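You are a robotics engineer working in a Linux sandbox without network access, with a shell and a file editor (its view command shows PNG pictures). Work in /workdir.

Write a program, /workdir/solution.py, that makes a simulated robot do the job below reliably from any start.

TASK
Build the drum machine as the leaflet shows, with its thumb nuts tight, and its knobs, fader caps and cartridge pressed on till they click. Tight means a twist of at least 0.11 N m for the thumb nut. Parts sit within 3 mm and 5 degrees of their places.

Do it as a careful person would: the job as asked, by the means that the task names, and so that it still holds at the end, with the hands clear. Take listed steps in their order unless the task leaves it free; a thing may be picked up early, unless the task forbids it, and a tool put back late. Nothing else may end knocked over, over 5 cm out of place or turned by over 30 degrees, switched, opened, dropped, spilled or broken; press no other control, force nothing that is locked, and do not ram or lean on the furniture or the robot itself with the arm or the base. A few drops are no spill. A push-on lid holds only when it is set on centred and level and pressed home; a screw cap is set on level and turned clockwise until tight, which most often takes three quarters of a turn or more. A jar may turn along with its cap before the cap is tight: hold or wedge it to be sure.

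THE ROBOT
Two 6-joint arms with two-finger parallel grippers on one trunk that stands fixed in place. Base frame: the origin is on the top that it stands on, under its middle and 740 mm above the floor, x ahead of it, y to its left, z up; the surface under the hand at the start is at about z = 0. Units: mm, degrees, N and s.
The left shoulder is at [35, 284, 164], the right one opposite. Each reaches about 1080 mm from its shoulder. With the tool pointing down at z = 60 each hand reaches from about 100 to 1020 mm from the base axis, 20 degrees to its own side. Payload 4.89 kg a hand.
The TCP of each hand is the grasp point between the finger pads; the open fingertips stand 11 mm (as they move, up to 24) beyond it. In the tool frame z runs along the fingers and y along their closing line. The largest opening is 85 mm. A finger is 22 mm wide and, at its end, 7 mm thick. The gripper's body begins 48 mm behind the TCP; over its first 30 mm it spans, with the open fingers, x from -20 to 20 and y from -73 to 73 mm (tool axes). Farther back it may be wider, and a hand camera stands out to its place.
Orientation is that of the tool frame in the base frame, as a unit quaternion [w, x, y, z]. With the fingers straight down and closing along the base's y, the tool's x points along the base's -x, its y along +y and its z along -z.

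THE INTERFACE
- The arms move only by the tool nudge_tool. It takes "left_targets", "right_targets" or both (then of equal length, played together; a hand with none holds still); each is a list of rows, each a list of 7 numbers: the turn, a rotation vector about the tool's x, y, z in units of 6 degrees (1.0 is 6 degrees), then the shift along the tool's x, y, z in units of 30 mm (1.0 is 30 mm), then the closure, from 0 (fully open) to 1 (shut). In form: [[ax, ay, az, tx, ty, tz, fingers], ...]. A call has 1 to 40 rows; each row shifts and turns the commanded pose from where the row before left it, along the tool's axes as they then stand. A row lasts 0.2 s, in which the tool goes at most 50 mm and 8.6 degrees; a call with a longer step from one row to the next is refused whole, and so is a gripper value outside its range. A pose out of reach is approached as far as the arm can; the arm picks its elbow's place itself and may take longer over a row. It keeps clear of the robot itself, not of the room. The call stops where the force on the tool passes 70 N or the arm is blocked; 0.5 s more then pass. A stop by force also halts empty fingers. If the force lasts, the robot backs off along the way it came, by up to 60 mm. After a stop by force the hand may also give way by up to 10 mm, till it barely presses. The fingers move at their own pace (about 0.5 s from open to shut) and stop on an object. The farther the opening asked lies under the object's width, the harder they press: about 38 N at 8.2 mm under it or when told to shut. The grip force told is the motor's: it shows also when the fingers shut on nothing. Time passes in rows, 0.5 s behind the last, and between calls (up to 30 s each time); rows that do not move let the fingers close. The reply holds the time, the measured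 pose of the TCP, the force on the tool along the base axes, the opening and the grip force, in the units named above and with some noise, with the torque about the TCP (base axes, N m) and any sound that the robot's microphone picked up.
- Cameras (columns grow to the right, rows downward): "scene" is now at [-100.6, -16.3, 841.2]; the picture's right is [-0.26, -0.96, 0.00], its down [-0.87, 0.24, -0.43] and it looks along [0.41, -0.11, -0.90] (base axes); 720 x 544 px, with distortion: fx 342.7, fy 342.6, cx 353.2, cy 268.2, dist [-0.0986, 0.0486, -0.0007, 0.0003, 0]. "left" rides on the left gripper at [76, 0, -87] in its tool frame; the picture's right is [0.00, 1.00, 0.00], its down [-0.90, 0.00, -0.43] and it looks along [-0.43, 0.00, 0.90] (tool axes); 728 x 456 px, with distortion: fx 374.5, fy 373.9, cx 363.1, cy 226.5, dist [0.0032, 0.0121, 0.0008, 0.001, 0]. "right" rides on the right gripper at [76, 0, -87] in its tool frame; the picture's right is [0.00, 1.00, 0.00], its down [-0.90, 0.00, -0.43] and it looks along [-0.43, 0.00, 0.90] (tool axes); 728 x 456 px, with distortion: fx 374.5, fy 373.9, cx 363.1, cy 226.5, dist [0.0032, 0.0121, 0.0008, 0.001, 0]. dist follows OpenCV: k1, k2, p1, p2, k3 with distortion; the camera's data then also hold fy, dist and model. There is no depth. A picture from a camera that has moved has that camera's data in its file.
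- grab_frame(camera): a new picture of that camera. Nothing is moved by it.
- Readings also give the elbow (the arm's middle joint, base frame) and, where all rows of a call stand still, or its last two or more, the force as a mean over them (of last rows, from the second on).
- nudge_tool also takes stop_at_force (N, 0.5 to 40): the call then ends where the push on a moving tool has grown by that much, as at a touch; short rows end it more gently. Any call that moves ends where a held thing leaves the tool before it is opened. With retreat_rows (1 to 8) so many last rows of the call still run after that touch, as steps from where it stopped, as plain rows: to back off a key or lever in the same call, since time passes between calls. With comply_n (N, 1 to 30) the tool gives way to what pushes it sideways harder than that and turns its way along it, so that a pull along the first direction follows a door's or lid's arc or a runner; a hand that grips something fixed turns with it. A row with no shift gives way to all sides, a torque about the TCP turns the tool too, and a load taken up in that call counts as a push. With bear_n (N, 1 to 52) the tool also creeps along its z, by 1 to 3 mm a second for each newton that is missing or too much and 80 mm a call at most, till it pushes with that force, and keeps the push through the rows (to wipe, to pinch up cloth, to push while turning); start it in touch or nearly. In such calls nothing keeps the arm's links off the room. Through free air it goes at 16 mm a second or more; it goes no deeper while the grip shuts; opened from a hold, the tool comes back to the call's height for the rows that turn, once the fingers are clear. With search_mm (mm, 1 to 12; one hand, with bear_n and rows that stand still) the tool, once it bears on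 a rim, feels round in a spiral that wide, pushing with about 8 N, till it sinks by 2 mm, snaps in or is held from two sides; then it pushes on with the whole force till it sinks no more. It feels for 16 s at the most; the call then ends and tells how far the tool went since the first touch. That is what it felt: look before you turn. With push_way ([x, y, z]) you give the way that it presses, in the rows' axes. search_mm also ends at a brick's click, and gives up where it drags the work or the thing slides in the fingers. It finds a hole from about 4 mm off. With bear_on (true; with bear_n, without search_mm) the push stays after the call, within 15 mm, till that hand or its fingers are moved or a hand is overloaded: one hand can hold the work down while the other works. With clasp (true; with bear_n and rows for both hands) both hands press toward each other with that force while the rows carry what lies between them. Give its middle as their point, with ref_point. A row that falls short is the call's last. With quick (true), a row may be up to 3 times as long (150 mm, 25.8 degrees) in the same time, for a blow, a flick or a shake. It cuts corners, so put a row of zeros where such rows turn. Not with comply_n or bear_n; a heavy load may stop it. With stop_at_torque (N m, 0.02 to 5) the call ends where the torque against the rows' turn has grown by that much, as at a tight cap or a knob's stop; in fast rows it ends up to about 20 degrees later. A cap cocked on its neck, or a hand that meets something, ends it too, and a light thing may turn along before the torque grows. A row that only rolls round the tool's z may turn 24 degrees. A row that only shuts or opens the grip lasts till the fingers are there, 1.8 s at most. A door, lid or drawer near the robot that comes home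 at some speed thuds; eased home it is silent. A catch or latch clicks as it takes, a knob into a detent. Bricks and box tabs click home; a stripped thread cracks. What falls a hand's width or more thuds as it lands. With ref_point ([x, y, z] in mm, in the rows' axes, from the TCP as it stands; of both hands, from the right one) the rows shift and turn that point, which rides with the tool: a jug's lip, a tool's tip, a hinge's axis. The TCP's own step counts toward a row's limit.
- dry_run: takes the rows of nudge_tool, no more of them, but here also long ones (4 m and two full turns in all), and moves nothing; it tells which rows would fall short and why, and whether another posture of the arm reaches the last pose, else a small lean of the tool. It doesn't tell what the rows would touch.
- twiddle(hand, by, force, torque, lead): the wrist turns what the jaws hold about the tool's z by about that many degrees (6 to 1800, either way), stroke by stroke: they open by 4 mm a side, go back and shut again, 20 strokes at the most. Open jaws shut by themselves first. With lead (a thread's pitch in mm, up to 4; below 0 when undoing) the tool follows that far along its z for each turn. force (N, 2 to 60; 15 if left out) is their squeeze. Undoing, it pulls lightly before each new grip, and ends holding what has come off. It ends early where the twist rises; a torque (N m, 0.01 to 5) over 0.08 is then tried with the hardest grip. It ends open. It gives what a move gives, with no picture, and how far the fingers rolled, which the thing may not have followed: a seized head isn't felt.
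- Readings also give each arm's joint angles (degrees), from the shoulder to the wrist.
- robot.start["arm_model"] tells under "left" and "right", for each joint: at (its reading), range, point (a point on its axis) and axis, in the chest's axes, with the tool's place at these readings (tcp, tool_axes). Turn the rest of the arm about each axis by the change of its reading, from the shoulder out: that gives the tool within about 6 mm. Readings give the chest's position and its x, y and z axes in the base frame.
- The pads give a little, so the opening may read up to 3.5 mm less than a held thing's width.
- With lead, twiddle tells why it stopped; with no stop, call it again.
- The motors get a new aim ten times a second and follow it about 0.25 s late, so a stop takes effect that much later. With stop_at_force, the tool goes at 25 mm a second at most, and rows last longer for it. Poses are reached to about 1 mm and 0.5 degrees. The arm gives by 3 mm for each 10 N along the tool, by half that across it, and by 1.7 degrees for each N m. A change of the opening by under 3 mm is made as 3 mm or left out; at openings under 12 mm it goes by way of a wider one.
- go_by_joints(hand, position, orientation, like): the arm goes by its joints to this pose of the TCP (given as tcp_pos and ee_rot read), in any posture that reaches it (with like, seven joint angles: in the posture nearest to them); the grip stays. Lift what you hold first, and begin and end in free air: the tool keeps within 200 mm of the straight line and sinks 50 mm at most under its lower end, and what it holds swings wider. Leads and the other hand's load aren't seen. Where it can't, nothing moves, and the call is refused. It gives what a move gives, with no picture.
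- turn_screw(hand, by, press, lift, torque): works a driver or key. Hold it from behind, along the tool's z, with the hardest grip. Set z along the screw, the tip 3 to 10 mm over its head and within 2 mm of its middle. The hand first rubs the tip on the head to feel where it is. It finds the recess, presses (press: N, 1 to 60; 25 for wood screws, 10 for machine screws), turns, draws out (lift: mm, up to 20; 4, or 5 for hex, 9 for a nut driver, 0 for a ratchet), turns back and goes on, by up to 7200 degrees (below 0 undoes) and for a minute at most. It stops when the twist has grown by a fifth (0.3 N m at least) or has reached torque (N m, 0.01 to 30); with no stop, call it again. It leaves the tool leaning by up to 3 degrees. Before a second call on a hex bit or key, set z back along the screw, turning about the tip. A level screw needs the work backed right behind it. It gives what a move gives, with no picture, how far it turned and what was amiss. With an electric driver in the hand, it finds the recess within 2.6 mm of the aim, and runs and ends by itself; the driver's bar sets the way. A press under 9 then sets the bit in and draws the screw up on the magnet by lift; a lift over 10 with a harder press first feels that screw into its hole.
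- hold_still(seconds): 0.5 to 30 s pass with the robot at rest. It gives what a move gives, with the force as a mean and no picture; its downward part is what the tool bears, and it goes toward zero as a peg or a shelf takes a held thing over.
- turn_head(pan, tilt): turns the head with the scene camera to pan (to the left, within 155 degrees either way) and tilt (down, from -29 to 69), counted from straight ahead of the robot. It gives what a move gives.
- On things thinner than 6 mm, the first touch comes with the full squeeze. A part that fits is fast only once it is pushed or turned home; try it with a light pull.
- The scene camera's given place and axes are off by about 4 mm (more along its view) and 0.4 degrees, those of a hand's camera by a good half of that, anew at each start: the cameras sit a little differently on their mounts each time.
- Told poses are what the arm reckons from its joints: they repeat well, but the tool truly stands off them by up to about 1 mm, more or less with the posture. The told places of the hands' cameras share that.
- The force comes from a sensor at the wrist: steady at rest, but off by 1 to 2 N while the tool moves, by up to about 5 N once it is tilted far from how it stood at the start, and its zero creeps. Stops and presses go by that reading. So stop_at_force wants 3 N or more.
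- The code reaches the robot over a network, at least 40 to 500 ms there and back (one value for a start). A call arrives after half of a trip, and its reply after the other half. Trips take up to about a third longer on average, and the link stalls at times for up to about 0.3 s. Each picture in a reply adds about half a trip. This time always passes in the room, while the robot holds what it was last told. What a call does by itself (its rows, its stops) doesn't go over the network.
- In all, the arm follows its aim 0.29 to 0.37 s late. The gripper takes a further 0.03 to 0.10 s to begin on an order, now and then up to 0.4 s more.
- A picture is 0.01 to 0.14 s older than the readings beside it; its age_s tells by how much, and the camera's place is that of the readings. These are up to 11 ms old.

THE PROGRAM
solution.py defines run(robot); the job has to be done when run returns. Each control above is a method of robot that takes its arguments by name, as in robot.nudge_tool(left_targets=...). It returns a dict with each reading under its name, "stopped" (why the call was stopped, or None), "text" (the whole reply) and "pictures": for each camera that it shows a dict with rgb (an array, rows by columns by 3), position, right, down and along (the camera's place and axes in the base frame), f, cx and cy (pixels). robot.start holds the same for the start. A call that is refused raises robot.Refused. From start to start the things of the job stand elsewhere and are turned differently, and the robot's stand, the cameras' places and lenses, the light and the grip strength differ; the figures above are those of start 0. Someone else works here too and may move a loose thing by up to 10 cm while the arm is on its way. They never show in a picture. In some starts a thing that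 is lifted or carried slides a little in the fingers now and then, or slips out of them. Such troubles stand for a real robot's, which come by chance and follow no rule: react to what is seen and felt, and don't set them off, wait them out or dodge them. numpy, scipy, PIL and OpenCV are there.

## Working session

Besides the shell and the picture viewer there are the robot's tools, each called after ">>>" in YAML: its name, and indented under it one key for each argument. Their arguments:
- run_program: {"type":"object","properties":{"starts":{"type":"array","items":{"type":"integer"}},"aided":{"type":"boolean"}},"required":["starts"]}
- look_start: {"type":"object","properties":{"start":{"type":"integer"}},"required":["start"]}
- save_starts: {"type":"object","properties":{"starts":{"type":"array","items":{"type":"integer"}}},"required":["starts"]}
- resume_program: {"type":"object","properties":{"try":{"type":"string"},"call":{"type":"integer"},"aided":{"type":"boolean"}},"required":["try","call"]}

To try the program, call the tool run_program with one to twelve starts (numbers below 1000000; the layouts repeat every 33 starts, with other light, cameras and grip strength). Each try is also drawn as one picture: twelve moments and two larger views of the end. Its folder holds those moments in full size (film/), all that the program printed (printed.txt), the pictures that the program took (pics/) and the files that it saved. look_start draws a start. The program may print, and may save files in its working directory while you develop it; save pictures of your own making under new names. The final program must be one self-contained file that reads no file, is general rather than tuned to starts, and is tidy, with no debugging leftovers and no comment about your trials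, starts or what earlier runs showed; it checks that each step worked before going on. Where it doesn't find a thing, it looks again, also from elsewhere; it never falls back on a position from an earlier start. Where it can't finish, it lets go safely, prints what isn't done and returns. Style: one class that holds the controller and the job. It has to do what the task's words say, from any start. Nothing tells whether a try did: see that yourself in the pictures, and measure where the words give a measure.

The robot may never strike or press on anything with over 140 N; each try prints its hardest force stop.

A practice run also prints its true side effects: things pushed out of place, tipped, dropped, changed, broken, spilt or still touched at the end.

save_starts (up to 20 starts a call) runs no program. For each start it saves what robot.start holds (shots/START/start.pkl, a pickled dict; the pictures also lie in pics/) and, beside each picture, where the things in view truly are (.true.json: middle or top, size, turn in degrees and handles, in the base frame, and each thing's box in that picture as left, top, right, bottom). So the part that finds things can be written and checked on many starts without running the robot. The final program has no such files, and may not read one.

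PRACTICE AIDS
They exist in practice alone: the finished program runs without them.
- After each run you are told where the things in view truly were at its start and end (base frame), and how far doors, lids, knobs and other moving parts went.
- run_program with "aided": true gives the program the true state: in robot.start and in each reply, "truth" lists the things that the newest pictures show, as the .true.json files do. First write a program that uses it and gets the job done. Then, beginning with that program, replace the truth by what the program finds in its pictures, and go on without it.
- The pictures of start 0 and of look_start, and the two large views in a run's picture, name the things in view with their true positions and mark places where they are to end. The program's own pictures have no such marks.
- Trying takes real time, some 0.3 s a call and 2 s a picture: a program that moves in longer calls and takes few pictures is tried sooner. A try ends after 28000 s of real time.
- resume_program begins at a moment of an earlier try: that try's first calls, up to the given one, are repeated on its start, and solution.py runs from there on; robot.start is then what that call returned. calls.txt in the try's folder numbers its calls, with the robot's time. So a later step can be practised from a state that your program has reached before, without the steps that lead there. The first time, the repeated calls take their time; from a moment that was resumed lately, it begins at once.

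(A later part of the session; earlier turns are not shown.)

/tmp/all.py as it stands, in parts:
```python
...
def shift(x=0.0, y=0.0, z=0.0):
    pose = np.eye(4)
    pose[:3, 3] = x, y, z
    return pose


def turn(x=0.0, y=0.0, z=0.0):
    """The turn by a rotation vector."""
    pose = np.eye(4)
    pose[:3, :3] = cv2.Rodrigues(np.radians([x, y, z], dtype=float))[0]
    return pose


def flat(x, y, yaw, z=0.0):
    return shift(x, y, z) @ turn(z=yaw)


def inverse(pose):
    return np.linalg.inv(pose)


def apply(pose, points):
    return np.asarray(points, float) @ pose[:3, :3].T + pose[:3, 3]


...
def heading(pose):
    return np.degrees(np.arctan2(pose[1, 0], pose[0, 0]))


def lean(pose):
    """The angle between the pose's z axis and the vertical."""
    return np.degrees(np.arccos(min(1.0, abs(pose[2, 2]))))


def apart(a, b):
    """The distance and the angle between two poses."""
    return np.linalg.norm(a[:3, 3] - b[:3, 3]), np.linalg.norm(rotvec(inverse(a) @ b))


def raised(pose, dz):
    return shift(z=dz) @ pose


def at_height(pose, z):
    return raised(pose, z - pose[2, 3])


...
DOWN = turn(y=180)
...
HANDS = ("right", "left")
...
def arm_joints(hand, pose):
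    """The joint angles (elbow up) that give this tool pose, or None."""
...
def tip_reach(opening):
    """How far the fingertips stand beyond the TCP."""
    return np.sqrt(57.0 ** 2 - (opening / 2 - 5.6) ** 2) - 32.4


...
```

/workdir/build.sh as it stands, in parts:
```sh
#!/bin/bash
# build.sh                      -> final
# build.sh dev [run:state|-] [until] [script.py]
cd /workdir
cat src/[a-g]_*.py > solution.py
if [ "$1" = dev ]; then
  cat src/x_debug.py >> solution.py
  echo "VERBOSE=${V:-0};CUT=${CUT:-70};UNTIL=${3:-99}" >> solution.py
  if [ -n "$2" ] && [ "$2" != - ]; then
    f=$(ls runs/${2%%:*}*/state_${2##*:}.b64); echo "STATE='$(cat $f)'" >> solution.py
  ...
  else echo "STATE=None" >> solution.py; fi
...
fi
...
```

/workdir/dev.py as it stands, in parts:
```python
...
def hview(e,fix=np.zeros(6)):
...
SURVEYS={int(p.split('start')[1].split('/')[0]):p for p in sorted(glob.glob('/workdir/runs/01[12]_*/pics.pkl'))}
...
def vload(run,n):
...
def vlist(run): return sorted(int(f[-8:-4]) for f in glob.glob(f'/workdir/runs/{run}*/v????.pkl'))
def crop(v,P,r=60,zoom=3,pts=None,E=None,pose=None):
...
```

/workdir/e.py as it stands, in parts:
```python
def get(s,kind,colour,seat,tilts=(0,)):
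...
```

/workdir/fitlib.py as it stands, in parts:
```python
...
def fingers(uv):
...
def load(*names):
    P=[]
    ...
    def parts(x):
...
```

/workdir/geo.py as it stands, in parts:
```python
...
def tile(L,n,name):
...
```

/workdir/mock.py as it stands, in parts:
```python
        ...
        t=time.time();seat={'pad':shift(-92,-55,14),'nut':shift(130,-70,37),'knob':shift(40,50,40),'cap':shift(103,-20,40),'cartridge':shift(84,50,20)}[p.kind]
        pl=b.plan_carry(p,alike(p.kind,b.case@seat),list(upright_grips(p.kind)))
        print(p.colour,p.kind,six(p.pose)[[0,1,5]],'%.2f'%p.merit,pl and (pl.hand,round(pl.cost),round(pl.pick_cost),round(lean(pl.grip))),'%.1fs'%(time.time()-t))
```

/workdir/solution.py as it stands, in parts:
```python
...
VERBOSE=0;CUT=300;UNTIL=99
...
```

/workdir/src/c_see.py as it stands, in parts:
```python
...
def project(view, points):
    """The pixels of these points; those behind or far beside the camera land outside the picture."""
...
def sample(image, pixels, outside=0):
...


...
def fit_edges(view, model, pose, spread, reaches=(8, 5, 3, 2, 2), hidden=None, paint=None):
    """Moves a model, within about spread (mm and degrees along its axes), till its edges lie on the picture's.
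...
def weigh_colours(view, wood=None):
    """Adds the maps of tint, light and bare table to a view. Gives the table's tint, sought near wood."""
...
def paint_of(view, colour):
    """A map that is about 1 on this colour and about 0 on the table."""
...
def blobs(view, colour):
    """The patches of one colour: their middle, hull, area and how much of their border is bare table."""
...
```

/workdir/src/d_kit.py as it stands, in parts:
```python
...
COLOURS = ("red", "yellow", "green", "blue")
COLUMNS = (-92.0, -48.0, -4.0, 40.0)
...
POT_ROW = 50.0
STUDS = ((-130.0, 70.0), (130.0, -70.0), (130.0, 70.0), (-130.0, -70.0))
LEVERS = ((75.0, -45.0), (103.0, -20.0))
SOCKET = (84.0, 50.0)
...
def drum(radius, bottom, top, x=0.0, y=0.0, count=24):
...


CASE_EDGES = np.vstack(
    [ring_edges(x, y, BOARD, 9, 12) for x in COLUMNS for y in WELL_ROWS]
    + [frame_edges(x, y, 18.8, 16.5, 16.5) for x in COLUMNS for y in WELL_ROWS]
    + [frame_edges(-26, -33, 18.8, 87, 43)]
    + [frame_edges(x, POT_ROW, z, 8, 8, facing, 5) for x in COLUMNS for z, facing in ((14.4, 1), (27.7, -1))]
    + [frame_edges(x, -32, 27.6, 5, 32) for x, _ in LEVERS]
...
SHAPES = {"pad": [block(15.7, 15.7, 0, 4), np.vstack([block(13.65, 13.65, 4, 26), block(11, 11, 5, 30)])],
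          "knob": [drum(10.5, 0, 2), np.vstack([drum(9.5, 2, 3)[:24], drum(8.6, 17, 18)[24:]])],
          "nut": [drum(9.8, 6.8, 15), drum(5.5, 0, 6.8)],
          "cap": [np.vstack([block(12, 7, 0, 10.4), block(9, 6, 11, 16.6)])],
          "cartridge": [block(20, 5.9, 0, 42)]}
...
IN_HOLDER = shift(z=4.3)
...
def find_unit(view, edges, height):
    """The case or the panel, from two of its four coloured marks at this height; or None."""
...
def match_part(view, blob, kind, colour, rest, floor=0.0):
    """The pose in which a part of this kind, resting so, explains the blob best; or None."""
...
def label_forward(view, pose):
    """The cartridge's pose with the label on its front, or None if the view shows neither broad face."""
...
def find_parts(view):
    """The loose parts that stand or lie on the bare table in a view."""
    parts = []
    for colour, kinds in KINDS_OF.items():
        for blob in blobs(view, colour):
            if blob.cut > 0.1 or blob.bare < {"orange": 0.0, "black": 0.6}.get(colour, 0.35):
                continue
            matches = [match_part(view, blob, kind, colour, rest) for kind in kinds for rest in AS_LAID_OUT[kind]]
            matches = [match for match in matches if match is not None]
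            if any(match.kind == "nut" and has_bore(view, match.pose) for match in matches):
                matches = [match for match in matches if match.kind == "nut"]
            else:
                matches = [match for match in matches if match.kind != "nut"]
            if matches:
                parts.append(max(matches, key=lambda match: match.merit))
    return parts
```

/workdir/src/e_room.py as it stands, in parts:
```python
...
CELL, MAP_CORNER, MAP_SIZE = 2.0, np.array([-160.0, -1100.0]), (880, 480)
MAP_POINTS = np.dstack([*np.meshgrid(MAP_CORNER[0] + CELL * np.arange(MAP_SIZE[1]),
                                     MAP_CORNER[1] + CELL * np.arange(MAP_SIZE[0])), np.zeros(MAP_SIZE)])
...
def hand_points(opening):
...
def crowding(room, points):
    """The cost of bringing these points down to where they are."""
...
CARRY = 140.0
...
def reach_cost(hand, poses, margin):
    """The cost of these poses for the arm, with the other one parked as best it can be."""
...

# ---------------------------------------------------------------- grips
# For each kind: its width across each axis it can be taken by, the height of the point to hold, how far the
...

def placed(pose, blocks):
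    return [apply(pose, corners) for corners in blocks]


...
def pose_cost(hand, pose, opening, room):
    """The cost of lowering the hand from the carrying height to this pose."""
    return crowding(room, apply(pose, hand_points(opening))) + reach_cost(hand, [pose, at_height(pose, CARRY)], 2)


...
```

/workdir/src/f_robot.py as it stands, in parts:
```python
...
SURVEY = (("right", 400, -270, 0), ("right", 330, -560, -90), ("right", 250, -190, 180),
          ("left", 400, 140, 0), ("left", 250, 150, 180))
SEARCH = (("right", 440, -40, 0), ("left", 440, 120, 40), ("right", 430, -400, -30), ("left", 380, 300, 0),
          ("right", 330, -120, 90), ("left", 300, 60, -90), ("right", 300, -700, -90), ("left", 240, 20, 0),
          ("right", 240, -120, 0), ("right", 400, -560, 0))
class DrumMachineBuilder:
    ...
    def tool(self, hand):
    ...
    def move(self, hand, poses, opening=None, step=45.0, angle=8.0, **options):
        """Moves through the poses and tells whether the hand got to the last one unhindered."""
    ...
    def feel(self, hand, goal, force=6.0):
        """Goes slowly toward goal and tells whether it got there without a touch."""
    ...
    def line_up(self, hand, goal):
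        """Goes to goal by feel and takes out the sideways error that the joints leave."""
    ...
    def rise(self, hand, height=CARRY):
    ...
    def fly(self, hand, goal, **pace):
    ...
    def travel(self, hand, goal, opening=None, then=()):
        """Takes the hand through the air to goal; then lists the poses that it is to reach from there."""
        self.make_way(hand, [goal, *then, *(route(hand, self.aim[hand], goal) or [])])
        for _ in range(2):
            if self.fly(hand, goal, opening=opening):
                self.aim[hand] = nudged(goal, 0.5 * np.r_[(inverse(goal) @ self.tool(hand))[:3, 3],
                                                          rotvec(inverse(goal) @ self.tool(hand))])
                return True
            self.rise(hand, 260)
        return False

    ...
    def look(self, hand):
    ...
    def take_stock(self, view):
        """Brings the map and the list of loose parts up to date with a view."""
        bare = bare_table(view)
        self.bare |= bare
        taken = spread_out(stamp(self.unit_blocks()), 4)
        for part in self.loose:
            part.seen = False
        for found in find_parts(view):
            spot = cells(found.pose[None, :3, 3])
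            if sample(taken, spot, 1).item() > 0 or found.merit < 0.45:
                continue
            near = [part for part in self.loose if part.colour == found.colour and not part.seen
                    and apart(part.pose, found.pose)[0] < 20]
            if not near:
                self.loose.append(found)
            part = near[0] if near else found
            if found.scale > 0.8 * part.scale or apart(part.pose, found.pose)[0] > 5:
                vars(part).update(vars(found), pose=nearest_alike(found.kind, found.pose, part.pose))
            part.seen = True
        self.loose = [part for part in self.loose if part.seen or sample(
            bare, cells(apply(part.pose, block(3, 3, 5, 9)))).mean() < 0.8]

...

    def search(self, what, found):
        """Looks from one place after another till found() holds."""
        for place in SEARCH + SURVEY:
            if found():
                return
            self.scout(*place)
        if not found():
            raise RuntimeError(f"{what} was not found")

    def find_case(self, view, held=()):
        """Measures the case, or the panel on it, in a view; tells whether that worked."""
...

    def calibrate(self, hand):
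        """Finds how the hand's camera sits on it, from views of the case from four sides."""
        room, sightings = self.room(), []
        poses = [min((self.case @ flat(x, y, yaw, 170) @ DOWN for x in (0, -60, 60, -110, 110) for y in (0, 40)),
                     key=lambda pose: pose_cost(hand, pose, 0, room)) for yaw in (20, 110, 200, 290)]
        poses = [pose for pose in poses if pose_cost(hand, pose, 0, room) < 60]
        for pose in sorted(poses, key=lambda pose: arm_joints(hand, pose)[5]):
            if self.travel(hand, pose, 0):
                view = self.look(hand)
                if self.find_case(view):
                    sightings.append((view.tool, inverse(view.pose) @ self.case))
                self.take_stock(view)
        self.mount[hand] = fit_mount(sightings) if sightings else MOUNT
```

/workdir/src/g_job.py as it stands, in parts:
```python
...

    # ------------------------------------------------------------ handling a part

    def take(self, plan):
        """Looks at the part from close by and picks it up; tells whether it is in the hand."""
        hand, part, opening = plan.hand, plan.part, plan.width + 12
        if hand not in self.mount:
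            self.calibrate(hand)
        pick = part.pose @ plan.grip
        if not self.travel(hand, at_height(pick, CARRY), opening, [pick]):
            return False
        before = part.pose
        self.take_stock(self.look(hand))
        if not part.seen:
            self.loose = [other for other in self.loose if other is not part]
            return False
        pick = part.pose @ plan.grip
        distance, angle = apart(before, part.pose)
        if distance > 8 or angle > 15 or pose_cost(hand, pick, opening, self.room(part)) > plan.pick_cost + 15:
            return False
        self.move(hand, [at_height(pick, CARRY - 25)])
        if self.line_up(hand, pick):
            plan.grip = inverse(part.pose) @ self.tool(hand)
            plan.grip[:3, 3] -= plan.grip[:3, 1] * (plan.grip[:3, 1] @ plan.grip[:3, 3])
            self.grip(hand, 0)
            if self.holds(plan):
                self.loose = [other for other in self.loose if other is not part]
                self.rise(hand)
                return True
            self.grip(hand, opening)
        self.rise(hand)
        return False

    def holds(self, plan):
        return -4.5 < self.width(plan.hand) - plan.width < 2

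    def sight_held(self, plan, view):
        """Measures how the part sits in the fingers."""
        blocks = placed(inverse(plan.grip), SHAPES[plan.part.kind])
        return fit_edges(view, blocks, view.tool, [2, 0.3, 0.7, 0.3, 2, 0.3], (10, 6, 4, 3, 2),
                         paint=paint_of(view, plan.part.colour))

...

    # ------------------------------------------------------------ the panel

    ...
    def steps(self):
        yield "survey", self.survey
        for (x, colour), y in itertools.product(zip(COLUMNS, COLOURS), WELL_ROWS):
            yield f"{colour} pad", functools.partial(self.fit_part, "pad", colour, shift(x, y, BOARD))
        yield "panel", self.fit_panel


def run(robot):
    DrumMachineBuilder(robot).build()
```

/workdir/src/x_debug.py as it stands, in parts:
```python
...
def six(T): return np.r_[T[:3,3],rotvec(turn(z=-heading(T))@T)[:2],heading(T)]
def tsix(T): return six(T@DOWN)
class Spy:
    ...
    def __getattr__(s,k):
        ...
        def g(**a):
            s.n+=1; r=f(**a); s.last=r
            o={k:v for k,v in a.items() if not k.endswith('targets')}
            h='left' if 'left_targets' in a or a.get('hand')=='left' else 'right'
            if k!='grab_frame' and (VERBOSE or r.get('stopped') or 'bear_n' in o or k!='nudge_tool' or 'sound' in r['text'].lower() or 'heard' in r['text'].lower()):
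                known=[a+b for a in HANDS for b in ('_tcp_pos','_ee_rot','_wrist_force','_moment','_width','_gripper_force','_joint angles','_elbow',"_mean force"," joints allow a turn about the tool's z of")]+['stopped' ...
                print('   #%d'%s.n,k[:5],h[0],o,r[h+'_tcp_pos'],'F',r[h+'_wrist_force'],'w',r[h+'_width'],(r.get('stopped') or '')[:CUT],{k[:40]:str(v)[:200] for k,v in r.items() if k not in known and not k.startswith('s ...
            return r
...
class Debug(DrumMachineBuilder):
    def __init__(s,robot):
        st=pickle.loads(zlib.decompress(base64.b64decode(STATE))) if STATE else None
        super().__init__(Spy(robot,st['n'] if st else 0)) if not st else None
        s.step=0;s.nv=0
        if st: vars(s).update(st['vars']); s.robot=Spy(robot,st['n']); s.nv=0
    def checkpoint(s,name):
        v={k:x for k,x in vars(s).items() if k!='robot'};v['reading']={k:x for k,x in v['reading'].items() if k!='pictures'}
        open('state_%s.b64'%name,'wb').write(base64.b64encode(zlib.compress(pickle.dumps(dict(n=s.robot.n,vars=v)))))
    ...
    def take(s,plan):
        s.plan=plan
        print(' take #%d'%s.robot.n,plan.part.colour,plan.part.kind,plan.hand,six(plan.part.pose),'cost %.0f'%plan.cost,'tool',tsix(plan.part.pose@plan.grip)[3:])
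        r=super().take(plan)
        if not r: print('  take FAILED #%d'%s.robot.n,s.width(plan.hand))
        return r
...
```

```bash
cd /workdir; python3 - <<'E'
s=open('src/d_kit.py').read()
s=s.replace('''[drum(10.5, 0, 2), np.vstack([drum(9.5, 2, 3)[:24], drum(8.6, 17, 18)[24:]])]''','''[np.vstack([drum(10.3, 0, 2), drum(8.6, 17, 18)[24:]])]''')
s=s.replace('[drum(9.8, 6.8, 15), drum(5.5, 0, 6.8)]','[drum(9.3, 5.8, 15), drum(5.5, 0, 5.8)]')
s=s.replace('''            if matches:
                parts.append(max(matches, key=lambda match: match.merit))
''','''            if matches:
                part = max(matches, key=lambda match: match.merit)
                turned = label_forward(view, part.pose) if part.kind == "cartridge" else part.pose
                part.pose, part.oriented = part.pose if turned is None else turned, turned is not None
                parts.append(part)
''')
open('src/d_kit.py','w').write(s)

s=open('src/e_room.py').read()
a=s.index('# ---------------------------------------------------------------- grips');b=s.index('def placed')
s=s[:a]+'''def free_spots(room):
    """A few roomy places on the table that both hands reach."""
    x, y = MAP_POINTS[..., 0], MAP_POINTS[..., 1]
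    merit = np.minimum(CELL * cv2.distanceTransform((room.tight == 0).astype(np.uint8), cv2.DIST_L2, 5), 70)
    merit -= 0.03 * np.hypot(x - 330, y) + np.maximum(np.abs(x - 330) - 130, 0) + np.maximum(np.abs(y) - 200, 0)
    spots = []
    for _ in range(4):
        spots.append(MAP_POINTS[np.unravel_index(merit.argmax(), MAP_SIZE)][:2])
        merit -= 25 * (np.hypot(x - spots[-1][0], y - spots[-1][1]) < 70)
    return spots


# ---------------------------------------------------------------- grips and fits
# For each kind: its width across each axis that it can be taken by, the height of the point to hold, how far the
# fingertips go past that point and how near they may come to its foot, the step of turn that leaves it alike, and
# how high over its seat it meets the rim of its fit and where it comes to rest without force.

KINDS = {"pad": SimpleNamespace(widths={0: 28}, middle=24, past=6, foot=13, period=90, rim=5, rest=0),
         "nut": SimpleNamespace(widths={0: 20}, middle=11, past=3, foot=3, period=20, rim=13, rest=5),
         "knob": SimpleNamespace(widths={0: 20}, middle=11, past=5, foot=5, period=20, rim=12, rest=1.6),
         "cap": SimpleNamespace(widths={0: 24, 1: 14}, middle=8, past=4, foot=3, period=180, rim=11, rest=2),
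         "cartridge": SimpleNamespace(widths={1: 12}, middle=33, past=6, foot=24, period=180, rim=20, rest=3)}


def alike(kind, pose):
    """The poses in which a part of this kind has the same shape."""
    return [pose @ turn(z=yaw) for yaw in range(0, 360, KINDS[kind].period)]


def nearest_alike(kind, pose, other):
    if lean(pose) > 30:
        return pose
    if kind in ("knob", "nut"):
        return pose @ turn(z=heading(inverse(pose) @ other))
    return min(alike(kind, pose), key=lambda twin: apart(twin, other)[1])


def upright_grips(kind, tilts=(0, -12, 12, -24, 24, -36)):
    """The ways to hold a standing part: the tool's pose in its frame, the width there and a cost."""
    rule, grips = KINDS[kind], []
    for tilt, (axis, width), yaw in itertools.product(tilts, rule.widths.items(), range(0, 360, rule.period)):
        angle = np.radians(abs(tilt))
        past = min(rule.past, (rule.middle - rule.foot - 11 * np.sin(angle)) / np.cos(angle))
        pose = flat(0, 0, yaw + 90 * (1 - axis), rule.middle) @ DOWN @ turn(y=tilt) @ shift(z=past - tip_reach(width))
        grips.append(SimpleNamespace(pose=pose, width=width, cost=0.7 * abs(tilt)))
    return grips


def lying_grips(part):
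    """The ways to hold a part that lies on its side, such that the hand can then stand it up."""
    rule, grips = KINDS[part.kind], []
    for slant in (15, 25):
        angle, width = np.radians(slant), rule.widths[0]
        past = min(5.0, (part.pose[2, 3] - 2 - 11 * np.sin(angle)) / np.cos(angle))
        pose = flat(0, 0, 90, max(11, rule.middle - 6)) @ DOWN @ turn(y=90 - slant) @ shift(z=past - tip_reach(width))
        grips.append(SimpleNamespace(pose=pose, width=width, cost=0.2 * (slant - 15)))
    return grips


def set_down_poses(kind, spots, tips=(0,)):
    """Poses on the table, tipped by angles from which the part falls onto its foot, each with a cost."""
    poses = []
    for tip, spot, yaw in itertools.product(tips, spots, range(0, 360, 30)):
        low = apply(turn(x=tip), np.vstack(SHAPES[kind]))[:, 2].min()
        poses.append((flat(*spot, yaw, -low) @ turn(x=tip), 0.4 * tip))
    return poses


'''+s[b:]
s=s.replace('''    return crowding(room, apply(pose, hand_points(opening))) + reach_cost(hand, [pose, at_height(pose, CARRY)], 2)
''','''    cost = crowding(room, apply(pose, hand_points(opening)))
    return cost + reach_cost(hand, [pose, at_height(pose, CARRY)], 2) if cost < 200 else np.inf


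def plan_carry(part, grips, goals, room, idle=(), sweep=(0,)):
    """The cheapest hand, grip and goal for carrying a part, or None. At the goal the hand must roll through sweep."""
    costs, best = {}, None

    def cost_at(hand, pose, opening):
        key = hand, opening, (pose.round(2) + 0.0).tobytes()
        if key not in costs:
            costs[key] = pose_cost(hand, pose, opening, room)
        return costs[key]

    for grip, hand in itertools.product(grips, HANDS):
        fixed, pick = grip.cost + 4 * (hand in idle), part.pose @ grip.pose
        if best is not None and fixed >= best.cost:
            continue
        pick_cost = cost_at(hand, pick, grip.width + 12)
        for goal, goal_cost in goals:
            cost, limit = fixed + pick_cost + goal_cost, 150 if best is None else best.cost
            if cost < limit:
                cost += max(cost_at(hand, goal @ grip.pose @ turn(z=roll), grip.width + 6) for roll in sweep)
            if cost < limit:
                cost += 0.02 * abs(arm_joints(hand, pick)[5] - arm_joints(hand, goal @ grip.pose)[5])
            if cost < limit:
                best = SimpleNamespace(part=part, hand=hand, grip=grip.pose, width=grip.width, goal=goal, cost=cost,
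                                       pick_cost=pick_cost, seat=None)
    return best


def cheapest(plans):
    return min((plan for plan in plans if plan is not None), key=lambda plan: plan.cost, default=None)
''')
open('src/e_room.py','w').write(s)

s=open('src/f_robot.py').read()
s=s.replace('''                vars(part).update(vars(found), pose=nearest_alike(found.kind, found.pose, part.pose))
''','''                keep = not (found.kind == "cartridge" and found.oriented)
                vars(part).update(vars(found), oriented=part.oriented or found.oriented,
                                  pose=nearest_alike(found.kind, found.pose, part.pose) if keep else found.pose)
''')
s=s.replace('''        for _ in range(2):
            if self.fly(hand, goal, opening=opening):''','''        held = self.width(hand) if opening is None else 0.0
        for _ in range(2):
            arrived = self.fly(hand, goal, opening=opening)
            if self.width(hand) < held - 4:
                return False
            if arrived:''')
s=s.replace('''    def search(self, what, found):
        """Looks from one place after another till found() holds."""
        for place in SEARCH + SURVEY:''','''    def search(self, what, found, near=()):
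        """Looks from one place after another, first at the points in near, till found() holds."""
        close = [("left" if y > 100 else "right", np.clip(x - 110, 250, 400), y, 0) for x, y in near]
        for place in (*close, *SEARCH, *SURVEY):''')
open('src/f_robot.py','w').write(s)

s=open('src/g_job.py').read()
a=s.index('    # ------------------------------------------------------------ the panel')
s='''
    # ------------------------------------------------------------ handling a part

    def plan_part(self, part, seat):
        """A plan that takes the part to its seat or, where that is better, first to a free spot on the table."""
        room, kind = self.room(without=part), part.kind
        idle = [hand for hand in HANDS if self.aim[hand][2, 3] > 500]
        goals = [(goal, 0) for goal in (alike(kind, self.case @ seat) if kind != "cartridge" else [self.case @ seat])]

        def direct(part):
            if kind == "nut":
                return (plan_carry(part, upright_grips(kind, [0]), goals, room, idle, (0, 40, 80, 120, 160))
                        or plan_carry(part, upright_grips(kind, [0]), goals, room, idle, (0, 40)))
            return plan_carry(part, upright_grips(kind), goals, room, idle)

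        if lean(part.pose) > 30:
            return plan_carry(part, lying_grips(part), set_down_poses(kind, free_spots(room), (0, 10, 20)), room, idle)
        plan = direct(part)
        if plan is not None:
            plan.seat = inverse(self.case) @ plan.goal
        if plan is None or plan.cost > 20:
            relay = plan_carry(part, upright_grips(kind), set_down_poses(kind, free_spots(room)), room, idle)
            onward = relay and direct(SimpleNamespace(pose=relay.goal))
            if onward:
                relay.cost += onward.cost + 15
                return cheapest([plan, relay])
        return plan

    def take(self, plan):
        """Looks at the part from close by and picks it up; tells whether it is in the hand."""
        hand, part, opening = plan.hand, plan.part, plan.width + 12
        if hand not in self.mount:
            self.calibrate(hand)
        before = part.pose
        if not self.travel(hand, at_height(before @ plan.grip, CARRY), opening, [before @ plan.grip]):
            return False
        self.take_stock(self.look(hand))
        if not part.seen:
            self.forget(part)
            return False
        pick, (distance, angle) = part.pose @ plan.grip, apart(before, part.pose)
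        if distance > 8 or angle > 15 or pose_cost(hand, pick, opening, self.room(part)) > plan.pick_cost + 15:
            return False
        self.move(hand, [at_height(pick, CARRY - 25)])
        if self.line_up(hand, pick):
            plan.grip = inverse(part.pose) @ self.tool(hand)
            plan.grip[:3, 3] -= plan.grip[:3, 1] * (plan.grip[:3, 1] @ plan.grip[:3, 3])
            self.grip(hand, 0)
            if self.holds(plan):
                self.forget(part)
                self.rise(hand)
                return True
            self.grip(hand, opening)
        self.rise(hand)
        return False

    def forget(self, part):
        self.loose = [other for other in self.loose if other is not part]

    def holds(self, plan):
        return -4 < self.width(plan.hand) - plan.width < 2

    def bring(self, plan, goal):
        """Carries the held part to above goal; tells whether it got there."""
        pose = goal @ plan.grip
        return self.holds(plan) and self.travel(plan.hand, at_height(pose, CARRY), then=[pose]) and self.holds(plan)

    def let_go(self, plan):
        self.grip(plan.hand, plan.width + 6)
        self.rise(plan.hand)

    def set_down(self, plan):
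        """Sets the held part on the table at the plan's goal."""
        hand, pose = plan.hand, plan.goal @ plan.grip
        if self.bring(plan, plan.goal):
            self.move(hand, [raised(pose, 65)])
            self.feel(hand, raised(pose, -3), 4)
            self.let_go(plan)
            plan.part.pose, plan.part.scale = flat(*plan.goal[:2, 3], heading(plan.goal)), 0.0
            self.loose.append(plan.part)

    def sight_held(self, plan, view):
        """Measures how the part sits in the fingers."""
        blocks = placed(inverse(plan.grip), SHAPES[plan.part.kind])
        return fit_edges(view, blocks, view.tool, [1.0, 0.3, 3.0, 0.2, 0.5, 0.2], (14, 8, 5, 3, 2, 2),
                         paint=paint_of(view, plan.part.colour))

    def bear(self, hand, force, **options):
        """Presses straight down; tells whether something snapped in."""
        way = [float(value) for value in -self.aim[hand][2, :3]]
        self.move(hand, [self.aim[hand]] * 5, bear_n=force, push_way=way, **options)
        return "snap" in self.reading.get("heard", "")

    def screw_down(self, plan):
        """Turns the nut on its stud till the twist rises; tells whether it did."""
        hand = plan.hand
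        for turns, torque in ((5, 0.2), (2, 0.2), (1, 0.16), (1, 0.14)):
            self.reading = self.robot.twiddle(hand=hand, by=360 * turns, lead=0.8, torque=torque)
            self.aim[hand], self.opening[hand] = self.tool(hand), self.width(hand)
            if "torque asked" in (self.reading["stopped"] or ""):
                return True
        return False

    def put_on(self, plan):
        """Takes the held part to its seat on the machine and makes it fast; tells whether that worked."""
        hand, kind, rule = plan.hand, plan.part.kind, KINDS[plan.part.kind]
        if not self.bring(plan, self.case @ plan.seat):
            return False
        view = self.look(hand)
        self.find_case(view, placed(view.tool @ inverse(plan.grip), SHAPES[kind]))
        fit = self.sight_held(plan, view)
        goal = self.case @ plan.seat @ plan.grip
        self.move(hand, [at_height(goal, CARRY - 20)])
        self.line_up(hand, raised(goal, rule.rim + 7))
        self.feel(hand, raised(self.aim[hand], -rule.rim - 10), 5)
        high = self.tool(hand)[2, 3] - goal[2, 3]
        self.note(kind, high)
        if kind in ("pad", "nut"):
            if high > rule.rest + 3:
                self.bear(hand, 8, search_mm=3)
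            if kind == "nut":
                self.screw_down(plan)
        else:
            self.bear(hand, 25, search_mm=3)
        self.let_go(plan)
        self.fitted.append(SimpleNamespace(kind=kind, colour=plan.part.colour, pose=plan.seat))
        self.look(hand)
        return True

    def fit_part(self, kind, colour, seat):
        def known():
            return [part for part in self.loose if (part.kind, part.colour) == (kind, colour)]

        def ready():
            return [part for part in known() if part.oriented]

        for _ in range(10):
            self.search(f"a {colour} {kind}", ready, [part.pose[:2, 3] for part in known()])
            standing = [part for part in ready() if lean(part.pose) < 30]
            plan = (cheapest(self.plan_part(part, seat) for part in standing)
                    or cheapest(self.plan_part(part, seat) for part in ready() if lean(part.pose) >= 30))
            if plan is None:
                raise RuntimeError(f"no hand can carry the {colour} {kind}")
            if not self.take(plan):
                continue
            if plan.seat is None:
                self.set_down(plan)
            elif self.put_on(plan):
                return
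        raise RuntimeError(f"the {colour} {kind} did not go on")

'''+s[a:]
s=s.replace('''        yield "panel", self.fit_panel
''','''        yield "panel", self.fit_panel
        for x, y in STUDS:
            yield "thumb nut", functools.partial(self.fit_part, "nut", "yellow", shift(x, y, 37))
        for x, colour in zip(COLUMNS, COLOURS):
            yield f"{colour} knob", functools.partial(self.fit_part, "knob", colour, shift(x, POT_ROW, 38))
        for x, y in LEVERS:
            yield "fader cap", functools.partial(self.fit_part, "cap", "black", shift(x, y, 38))
        yield "cartridge", functools.partial(self.fit_part, "cartridge", "orange", shift(*SOCKET, 17))
''')
open('src/g_job.py','w').write(s)
s=open('src/x_debug.py').read()
s=s.replace('''    def calibrate(s''','''    def note(s,*a): print('  note #%d'%s.robot.n,*[round(x,1) if isinstance(x,float) else x for x in a])
    def calibrate(s''')
s=s.replace("'cost %.0f'%plan.cost,","'cost %.0f'%plan.cost,'' if plan.seat is not None else 'RELAY %s'%tsix(plan.goal@plan.grip),")
s=s.replace("if k!='grab_frame' and (VERBOSE or r.get('stopped') or","o.pop('push_way',0);o.pop('hand',0)\n            if k!='grab_frame' and (VERBOSE or (r.get('stopped') and 'changed by as much' not in r['stopped']) or")
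s=s.replace("s.step=0;s.nv=0","s.step=0")
s=s.replace("if st: vars(s).update(st['vars']); s.robot=Spy(robot,st['n']); s.nv=0","if st:\n            vars(s).update(st['vars']); s.robot=Spy(robot,st['n'])\n            for p in s.loose: p.oriented=getattr(p,'oriented',p.kind!='cartridge')")
open('src/x_debug.py','w').write(s)
s=open('mock.py').read()
s=s.replace("pl=b.plan_carry(p,alike(p.kind,b.case@seat),list(upright_grips(p.kind)))","pl=b.plan_part(p,seat)").replace("round(lean(pl.grip)))","round(lean(pl.grip)),pl.seat is None and six(pl.goal))")
open('mock.py','w').write(s)
E
python3 mock.py 12 | cut -c1-150; python3 -c "
from dev import *
L=[]
for run,n,z in (('015',184,0),):
    pass
v=vload('019',267);print(six(v.case))
v=vload('015',171) if 171 in vlist('015') else None;print(vlist('015'))
"
```

```text
2.2026748657226562 [ 310.96 -419.03    0.64   -0.03    0.06  -92.86] [ 192.3  -781.5    -0.16   -0.05    0.11 -154.96] 19
red pad [ 445.61 -195.27   38.27] 0.90 ('left', 0, 0, 0, False) 0.1s
red pad [ 320.62 -161.06   69.46] 0.95 ('left', 1, 0, 0, False) 0.0s
yellow nut [ 576.01 -112.62    0.32] 0.96 ('right', 22, 0, 0, False) 1.2s
yellow nut [ 470.74 -270.1    -0.  ] 0.94 ('right', 22, 0, 0, False) 1.1s
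yellow nut [404.28   1.72  -0.14] 0.96 ('right', 22, 0, 0, False) 1.1s
green knob [586.03 -22.     0.26] 0.88 ('right', 4, 0, 0, False) 0.2s
green pad [468.73 -66.25  39.41] 0.94 ('left', 0, 0, 0, False) 0.0s
green pad [ 381.46 -109.75   13.79] 0.92 ('left', 0, 0, 0, False) 0.0s
blue pad [313.6    7.68  31.41] 0.92 ('left', 0, 0, 0, False) 0.0s
black cap [ 453.24 -329.27  100.78] 0.93 None 0.1s
black cap [ 474.97 -589.87  -89.21] 0.95 ('right', 6, 0, 65, array([238.,  70.,   0.,   0.,   0.,  60.])) 0.3s
orange cartridge [ 458.93 -421.57  109.61] 0.76 ('right', 8, 0, 0, False) 0.0s
yellow pad [ 84.43 -56.4   10.85] 0.86 ('left', 14, 13, 0, False) 0.1s
yellow pad [ 181.31 -246.15   24.48] 0.86 ('left', 1, 0, 0, False) 0.0s
yellow knob [254.17 -80.05   0.67] 0.87 ('right', 4, 0, 0, False) 0.2s
yellow nut [297.46 -43.43  -0.08] 0.93 ('right', 22, 0, 0, False) 1.0s
blue pad [ 116.78 -119.9    14.8 ] 0.80 ('left', 0, 0, 0, False) 0.0s
blue knob [ 147.24 -356.82   -0.18] 0.90 ('left', 30, 13, 24, False) 0.9s
red knob [ 23.9  -95.92   0.4 ] 0.94 ('right', 4, 0, 0, False) 0.1s
[313.1  -99.55  -0.34   0.15   0.04 -89.24]
[5, 7, 10, 13, 15, 17, 19, 21, 23, 25, 31, 38, 47, 56, 65, 74, 83, 93, 95, 97, 99, 101, 110, 118, 127, 136, 145, 154, 156, 162, 172, 174, 182, 184, 192]
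```

```bash
cd /workdir; cat > t16.py <<'E'
from dev import *
def ortho(v,T,xr,yr,z,res):
    X,Y=np.meshgrid(np.arange(*xr,res),np.arange(yr[1],yr[0],-res));px=project(v,apply(T,np.dstack([X,Y,X*0+z]))).astype(np.float32)
    return (255*(cv2.remap(v.rgb,px[...,0],px[...,1],cv2.INTER_CUBIC).clip(0,255)/255)**.6).astype(np.uint8)
if __name__=='__main__':
  L=[]
  for k,p in SURVEYS.items():
    best=None
    for e in pickle.load(open(p,'rb')):
        v=hview(e);weigh_colours(v);f=find_unit(v,CASE_EDGES,24)
        if f:
            c=apply(f.pose,[89,-32,40]);d=np.linalg.norm(c-v.pose[:3,3])
            if sample(v.hidden,project(v,[c]),1).item()<.1 and (best is None or d<best[0]): best=d,v,f.pose
    im=ortho(best[1],best[2],(60,120),(-75,10),48,.4).copy()
    for x,y in LEVERS: cv2.circle(im,(int((x-60)/.4),int((10-y)/.4)),2,(255,0,255),-1)
    L.append(im)
  tile(L,8,'view/a.png')
E
python3 t16.py
```

```text
Traceback (most recent call last):
  File "/workdir/t16.py", line 14, in <module>
    im=ortho(best[1],best[2],(60,120),(-75,10),48,.4).copy()
             ~~~~^^^
TypeError: 'NoneType' object is not subscriptable
```

View /workdir/view/a.png

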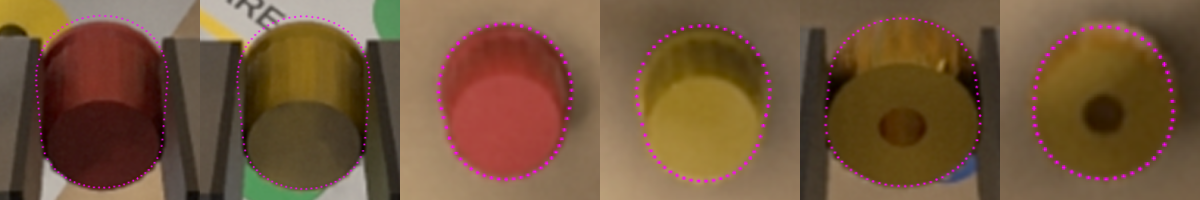

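```bash
cd /workdir; sed -i 's/^    im=ortho(best\[1\]/    if best is None: print("none",k);continue\n    im=ortho(best[1]/' t16.py; python3 t16.py
```

```text
none 12
```

View /workdir/view/a.png

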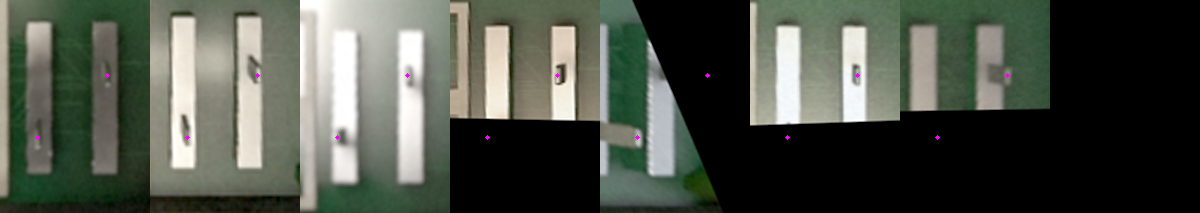

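```bash
cd /workdir; python3 - <<'E'
s=open('src/e_room.py').read()
a=s.index('def lying_grips');b=s.index('def set_down_poses')
s=s[:a]+'''def lying_grips(part, slants=(15, 25)):
    """The ways to hold a part that lies on its side, with the hand slanted toward the part's top."""
    rule, grips = KINDS[part.kind], []
    for slant in slants:
        angle, width = np.radians(abs(slant)), rule.widths[0]
        past = min(5.0, (part.pose[2, 3] - 2 - 11 * np.sin(angle)) / np.cos(angle))
        pose = flat(0, 0, 90, max(11, rule.middle - 6)) @ DOWN @ turn(y=90 - slant) @ shift(z=past - tip_reach(width))
        grips.append(SimpleNamespace(pose=pose, width=width, cost=0.2 * abs(slant)))
    return grips


'''+s[b:]
s=s.replace("poses.append((flat(*spot, yaw, -low) @ turn(x=tip), 0.4 * tip))","poses.append((flat(*spot, yaw, -low) @ turn(x=tip), 0.4 * (tip % 90)))")
s=s.replace('"""Poses on the table, tipped by angles from which the part falls onto its foot, each with a cost."""','"""Poses on the table, tipped toward the side by these angles, each with a cost."""')
s+='''

def plan_standing_up(part, room, idle):
    """A plan that stands a lying part on its foot or, failing that, lays it where this can be done."""
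    spots, grips = free_spots(room), lying_grips(part)
    plan = plan_carry(part, grips, set_down_poses(part.kind, spots, (0, 10, 20)), room, idle)
    if plan is not None and plan.cost < 30:
        return plan
    goals = [(pose, 20 + min(pose_cost(hand, pose @ grips[0].pose, grips[0].width + 12, room) for hand in HANDS))
             for pose, _ in set_down_poses(part.kind, spots[:2], [90])]
    upright = lying_grips(part, (0, -15, 15))
    upright += [SimpleNamespace(pose=grip.pose @ turn(z=180), width=grip.width, cost=grip.cost) for grip in upright]
    return cheapest([plan, plan_carry(part, upright, goals, room, idle)])
'''
open('src/e_room.py','w').write(s)
s=open('src/g_job.py').read()
s=s.replace("plan_carry(part, lying_grips(part), set_down_poses(kind, free_spots(room), (0, 10, 20)), room, idle)","plan_standing_up(part, room, idle)")
s=s.replace("""            plan.part.pose, plan.part.scale = flat(*plan.goal[:2, 3], heading(plan.goal)), 0.0
""","""            plan.part.pose = plan.goal if lean(plan.goal) > 45 else flat(*plan.goal[:2, 3], heading(plan.goal))
            plan.part.scale = 0.0
""")
open('src/g_job.py','w').write(s)
E
python3 mock.py 12 | grep cap| cut -c1-150
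cat > e2.py <<'E'
def script(s):
    s.step=18
    for name,f in s.steps(): f()
E
CUT=150 ./build.sh dev 015:end 99 e2.py
```

```text
black cap [ 453.24 -329.27  100.78] 0.93 ('left', 20, 0, 90, array([304.,  98.,   7.,  90.,  -0., 120.])) 0.4s
black cap [ 474.97 -589.87  -89.21] 0.95 ('right', 9, 0, 65, array([238.,  70.,   0.,   0.,   0.,  60.])) 0.3s
resume runs/015_start3/state_end.b64 192
```

>>> resume_program:
  try: "015_start3"
  call: 192

```text
start 3: the program ran to its end; ended at 659 s after 117 calls; force stops 0; side effects: none; picture: runs/020_start3/film.png
truly, at the start (base frame, mm): drum machine case middle [313.0, -100.0, 25.0], turned -90.0 degrees; red pad middle [83.0, 139.0, 15.0], turned -63.0 degrees; red pad middle [290.0, 144.0, 15.0], turned -115.0 degrees; yellow pad middle [291.0, 201.0, 15.0], turned -86.0 degrees; yellow pad middle [377.0, 152.0, 15.0], turned -50.0 degrees; green pad middle [148.0, 217.0, 15.0], turned 28.0 degrees; green pad middle [244.0, 312.0, 15.0], turned 70.0 degrees; blue pad middle [456.0, 300.0, 15.0], turned -104.0 degrees; blue pad middle [531.0, 155.0, 15.0], turned 169.0 degrees; top panel middle [267.0, -469.0, 18.0], turned -105.0 degrees; thumb nut middle [493.0, -53.0, 8.0], turned 119.0 degrees; thumb nut middle [577.0, 231.0, 8.0], turned 163.0 degrees; thumb nut middle [219.0, 174.0, 8.0], turned -37.0 degrees; thumb nut middle [154.0, 136.0, 8.0], turned 99.0 degrees; red knob middle [474.0, 111.0, 9.0], turned 49.0 degrees; yellow knob middle [180.0, -76.0, 9.0], turned 121.0 degrees
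truly, at the end (base frame, mm): drum machine case middle [313.0, -100.0, 25.0], turned -90.0 degrees; red pad middle [302.0, -8.0, 29.0], turned -90.0 degrees; red pad middle [258.0, -8.0, 29.0], turned -90.0 degrees; yellow pad middle [258.0, -52.0, 29.0], turned -90.0 degrees; yellow pad middle [302.0, -52.0, 29.0], turned -90.0 degrees; green pad middle [302.0, -96.0, 29.0], turned 0.0 degrees; green pad middle [258.0, -96.0, 29.0], turned 1.0 degrees; blue pad middle [302.0, -140.0, 29.0], turned -90.0 degrees; blue pad middle [258.0, -140.0, 29.0], turned -180.0 degrees; top panel middle [314.0, -100.0, 52.0], turned -90.0 degrees; thumb nut middle [493.0, -53.0, 8.0], turned 119.0 degrees; thumb nut middle [577.0, 231.0, 8.0], turned 163.0 degrees; thumb nut middle [219.0, 174.0, 8.0], turned -37.0 degrees; thumb nut middle [154.0, 136.0, 8.0], turned 99.0 degrees; red knob middle [474.0, 111.0, 9.0], turned 49.0 degrees; yellow knob middle [180.0, -76.0, 9.0], turned 121.0 degrees
== 18 fader cap #192 t=382 cpu=1
 take #192 black cap left [227.  113.2   7.   90.   -0.  -99.9] cost 7 RELAY [366.  218.   21.4   0.   65.   90. ] tool [ -0.  -15.   -9.9]
 take #206 black cap left [366. 200.   0.   0.   0.   0.] cost 7  tool [ 0. -0.  0.]
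  take FAILED #208 26.2
 take #208 black cap left [368.  260.7   0.    0.    0.    1. ] cost 7  tool [ 0. -0.  1.]
  held #219 [-0.1 -0.  -0.9] [ 0. -0. -0.] 0.41 11 case [ 313.9 -100.4   -0.3    0.1    0.   -89.7]
  note #225 cap 11.3
   #226 nudge l {'bear_n': 25, 'search_mm': 3} [272.2, -175.6, 77.2] F [-1.1, -0.4, 7.1] w 14.1  {'the left tool went since the first touch': '[3.3, 0.0, -0.1]'}
== 19 fader cap #229 t=462 cpu=3
 take #229 black cap left [417.2  93.2   7.   90.    0.   80.2] cost 8 RELAY [ 350.4  191.    21.4   -0.    65.  -150. ] tool [  0.  -15.  170.2]
  fly FAILED #230 left [433.6  90.4 140.    0.  -15.  170.2] [429.7  92.  136.9  -0.1 -14.6 171.2] , 548.9]
left joints allow a turn about the tool's z of: [10.0, -340.0]
chest position: [0.0, -0.0, 164.1]
chest axes: [[1.0, 0.0, 0.0], [0.0, 1.0, 0.0], [0.0, 0.0, 1.0]]
head pan, tilt: [-14.2, 66.3]
 take #245 black cap left [366. 200.   0.   0.   0. 120.] cost 9  tool [  0.  -0. 120.]
  held #256 [-0.1  0.  -0.4] [-0. -0.  0.] 0.40 12 case [ 313.8 -100.4    0.     0.     0.   -89.6]
  note #262 cap 10.8
   #263 nudge l {'bear_n': 25, 'search_mm': 3} [298.1, -204.1, 77.0] F [-1.4, 2.3, 6.6] w 14.1  {'the left tool went since the first touch': '[3.5, -0.3, -0.2]'}
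== 20 cartridge #266 t=551 cpu=4
  fly FAILED #267 left [159.6 225.7 607.5  -0.   -0.    0. ] [151.3 224.5 603.7  -0.2  -0.1   0.6] 
left joints allow a turn about the tool's z of: [200.0, -140.0]
chest position: [0.0, -0.0, 164.1]
chest axes: [[1.0, 0.0001, 0.0], [-0.0001, 1.0, 0.0], [0.0, 0.0, 1.0]]
head pan, tilt: [-14.2, 66.3]
Traceback (most recent call last):
  File "solution.py", line 1388, in run
    try: script(s)
         ~~~~~~^^^
  File "solution.py", line 1397, in script
    for name,f in s.steps(): f()
                             ~^^
  File "solution.py", line 1237, in fit_part
    self.search(f"a {colour} {kind}", ready, [part.pose[:2, 3] for part in known()])
    ~~~~~~~~~~~^^^^^^^^^^^^^^^^^^^^^^^^^^^^^^^^^^^^^^^^^^^^^^^^^^^^^^^^^^^^^^^^^^^^^
  File "solution.py", line 1070, in search
    raise RuntimeError(f"{what} was not found")
RuntimeError: a orange cartridge was not found
END #309 t=659
```

```bash
cd /workdir; grep -n -E "^(229|230|231|266|267|268) " runs/020_start3/calls.txt; cat > t17.py <<'E'
from dev import *
L=[];print(vlist('020'))
for n in vlist('020'):
    v=vload('020',n);P=flat(442,-255,85,4.3);px=project(v,apply(P,[0,0,28]))
    if n>266 and 0<px[0]<728 and 0<px[1]<456 and not v.hidden[int(px[1]),int(px[0])]:
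        o=[(round(b.area),round(b.cut,2),(m:=match_part(v,b,'cartridge','orange',IN_HOLDER)) and round(m.merit,2)) for b in blobs(v,'orange') if np.linalg.norm(b.middle-px)<40]
        print(n,px,o,label_forward(v,P) is not None);L.append(crop(v,apply(P,[0,0,28]),r=33,zoom=3))
for n in (194,208,219,229):
    v=vload('020',n);pl=v.plan;L.append(crop(v,{194:pl.part.pose[:3,3],208:np.array([368,260,8]),219:(v.tool@inverse(pl.grip))[:3,3],229:apply(v.case,[75,-45,45])}[n],r=49,zoom=2));L[-1]=cv2.resize(L[-1],(198,198))
tile(L,6,'view/a.png')
E
python3 t17.py
```

```text
229:229 462.1 s grab_frame
230:230 466.7 s nudge_tool
231:231 468.9 s nudge_tool
266:266 550.8 s grab_frame
267:267 555.5 s nudge_tool
268:268 558.5 s nudge_tool
[194, 208, 210, 219, 229, 233, 247, 256, 266, 269, 271, 274, 277, 280, 283, 286, 289, 292, 295, 297, 299, 301, 304, 307, 309]
269 [360.01 227.9 ] [(811, np.float32(0.0), np.float64(0.57))] True
271 [152.24 131.  ] [(998, np.float32(0.0), np.float64(0.74))] False
277 [501.57  64.5 ] [(1013, np.float32(0.0), np.float64(0.75))] False
292 [144.96 295.02] [(954, np.float32(0.0), np.float64(0.74))] True
295 [256.6  293.29] [(836, np.float32(0.0), np.float64(0.63))] True
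297 [648.36 168.75] [(932, np.float32(0.0), np.float64(0.58))] False
299 [377.94 170.14] [(806, np.float32(0.0), np.float64(0.75))] False
```

View /workdir/view/a.png

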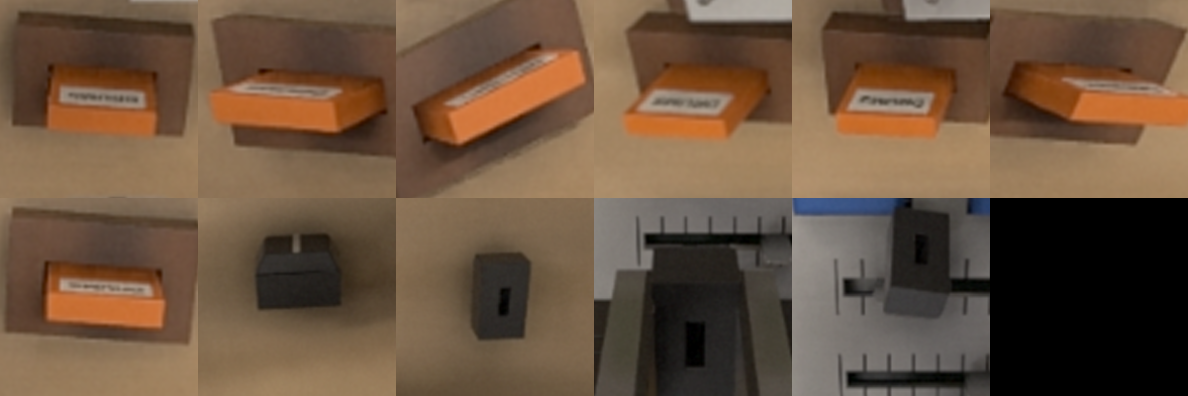

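```bash
cd /workdir; sed -n '194,208p;233,247p' runs/020_start3/calls.txt | awk '{printf "%s:%s ",$1,$2}'; ls runs/020_start3/film; cat > t17.py <<'E'
from dev import *
L=[]
for n in (233,247,256,266):
    v=vload('020',n);pl=v.plan;L.append(crop(v,{233:pl.part.pose[:3,3],247:np.array([366,200,8]),256:(v.tool@inverse(pl.grip))[:3,3],266:apply(v.case,[103,-20,45])}[n],r=49,zoom=3))
tile(L,4,'view/a.png')
E
python3 t17.py
```

```text
194:385.0 195:386.4 196:391.1 197:392.2 198:393.4 199:394.6 200:395.9 201:398.1 202:402.9 203:404.2 204:406.5 205:407.8 206:409.8 207:413.9 208:414.0 233:471.0 234:472.4 235:477.0 236:478.2 237:479.3 238:480.5 239:481.9 240:484.0 241:487.6 242:488.9 243:492.6 244:494.0 245:496.1 246:504.6 247:504.7 00_382s.png
01_403s.png
02_424s.png
03_459s.png
04_484s.png
05_511s.png
06_511s.png
07_547s.png
08_579s.png
09_612s.png
10_649s.png
11_659s.png
```

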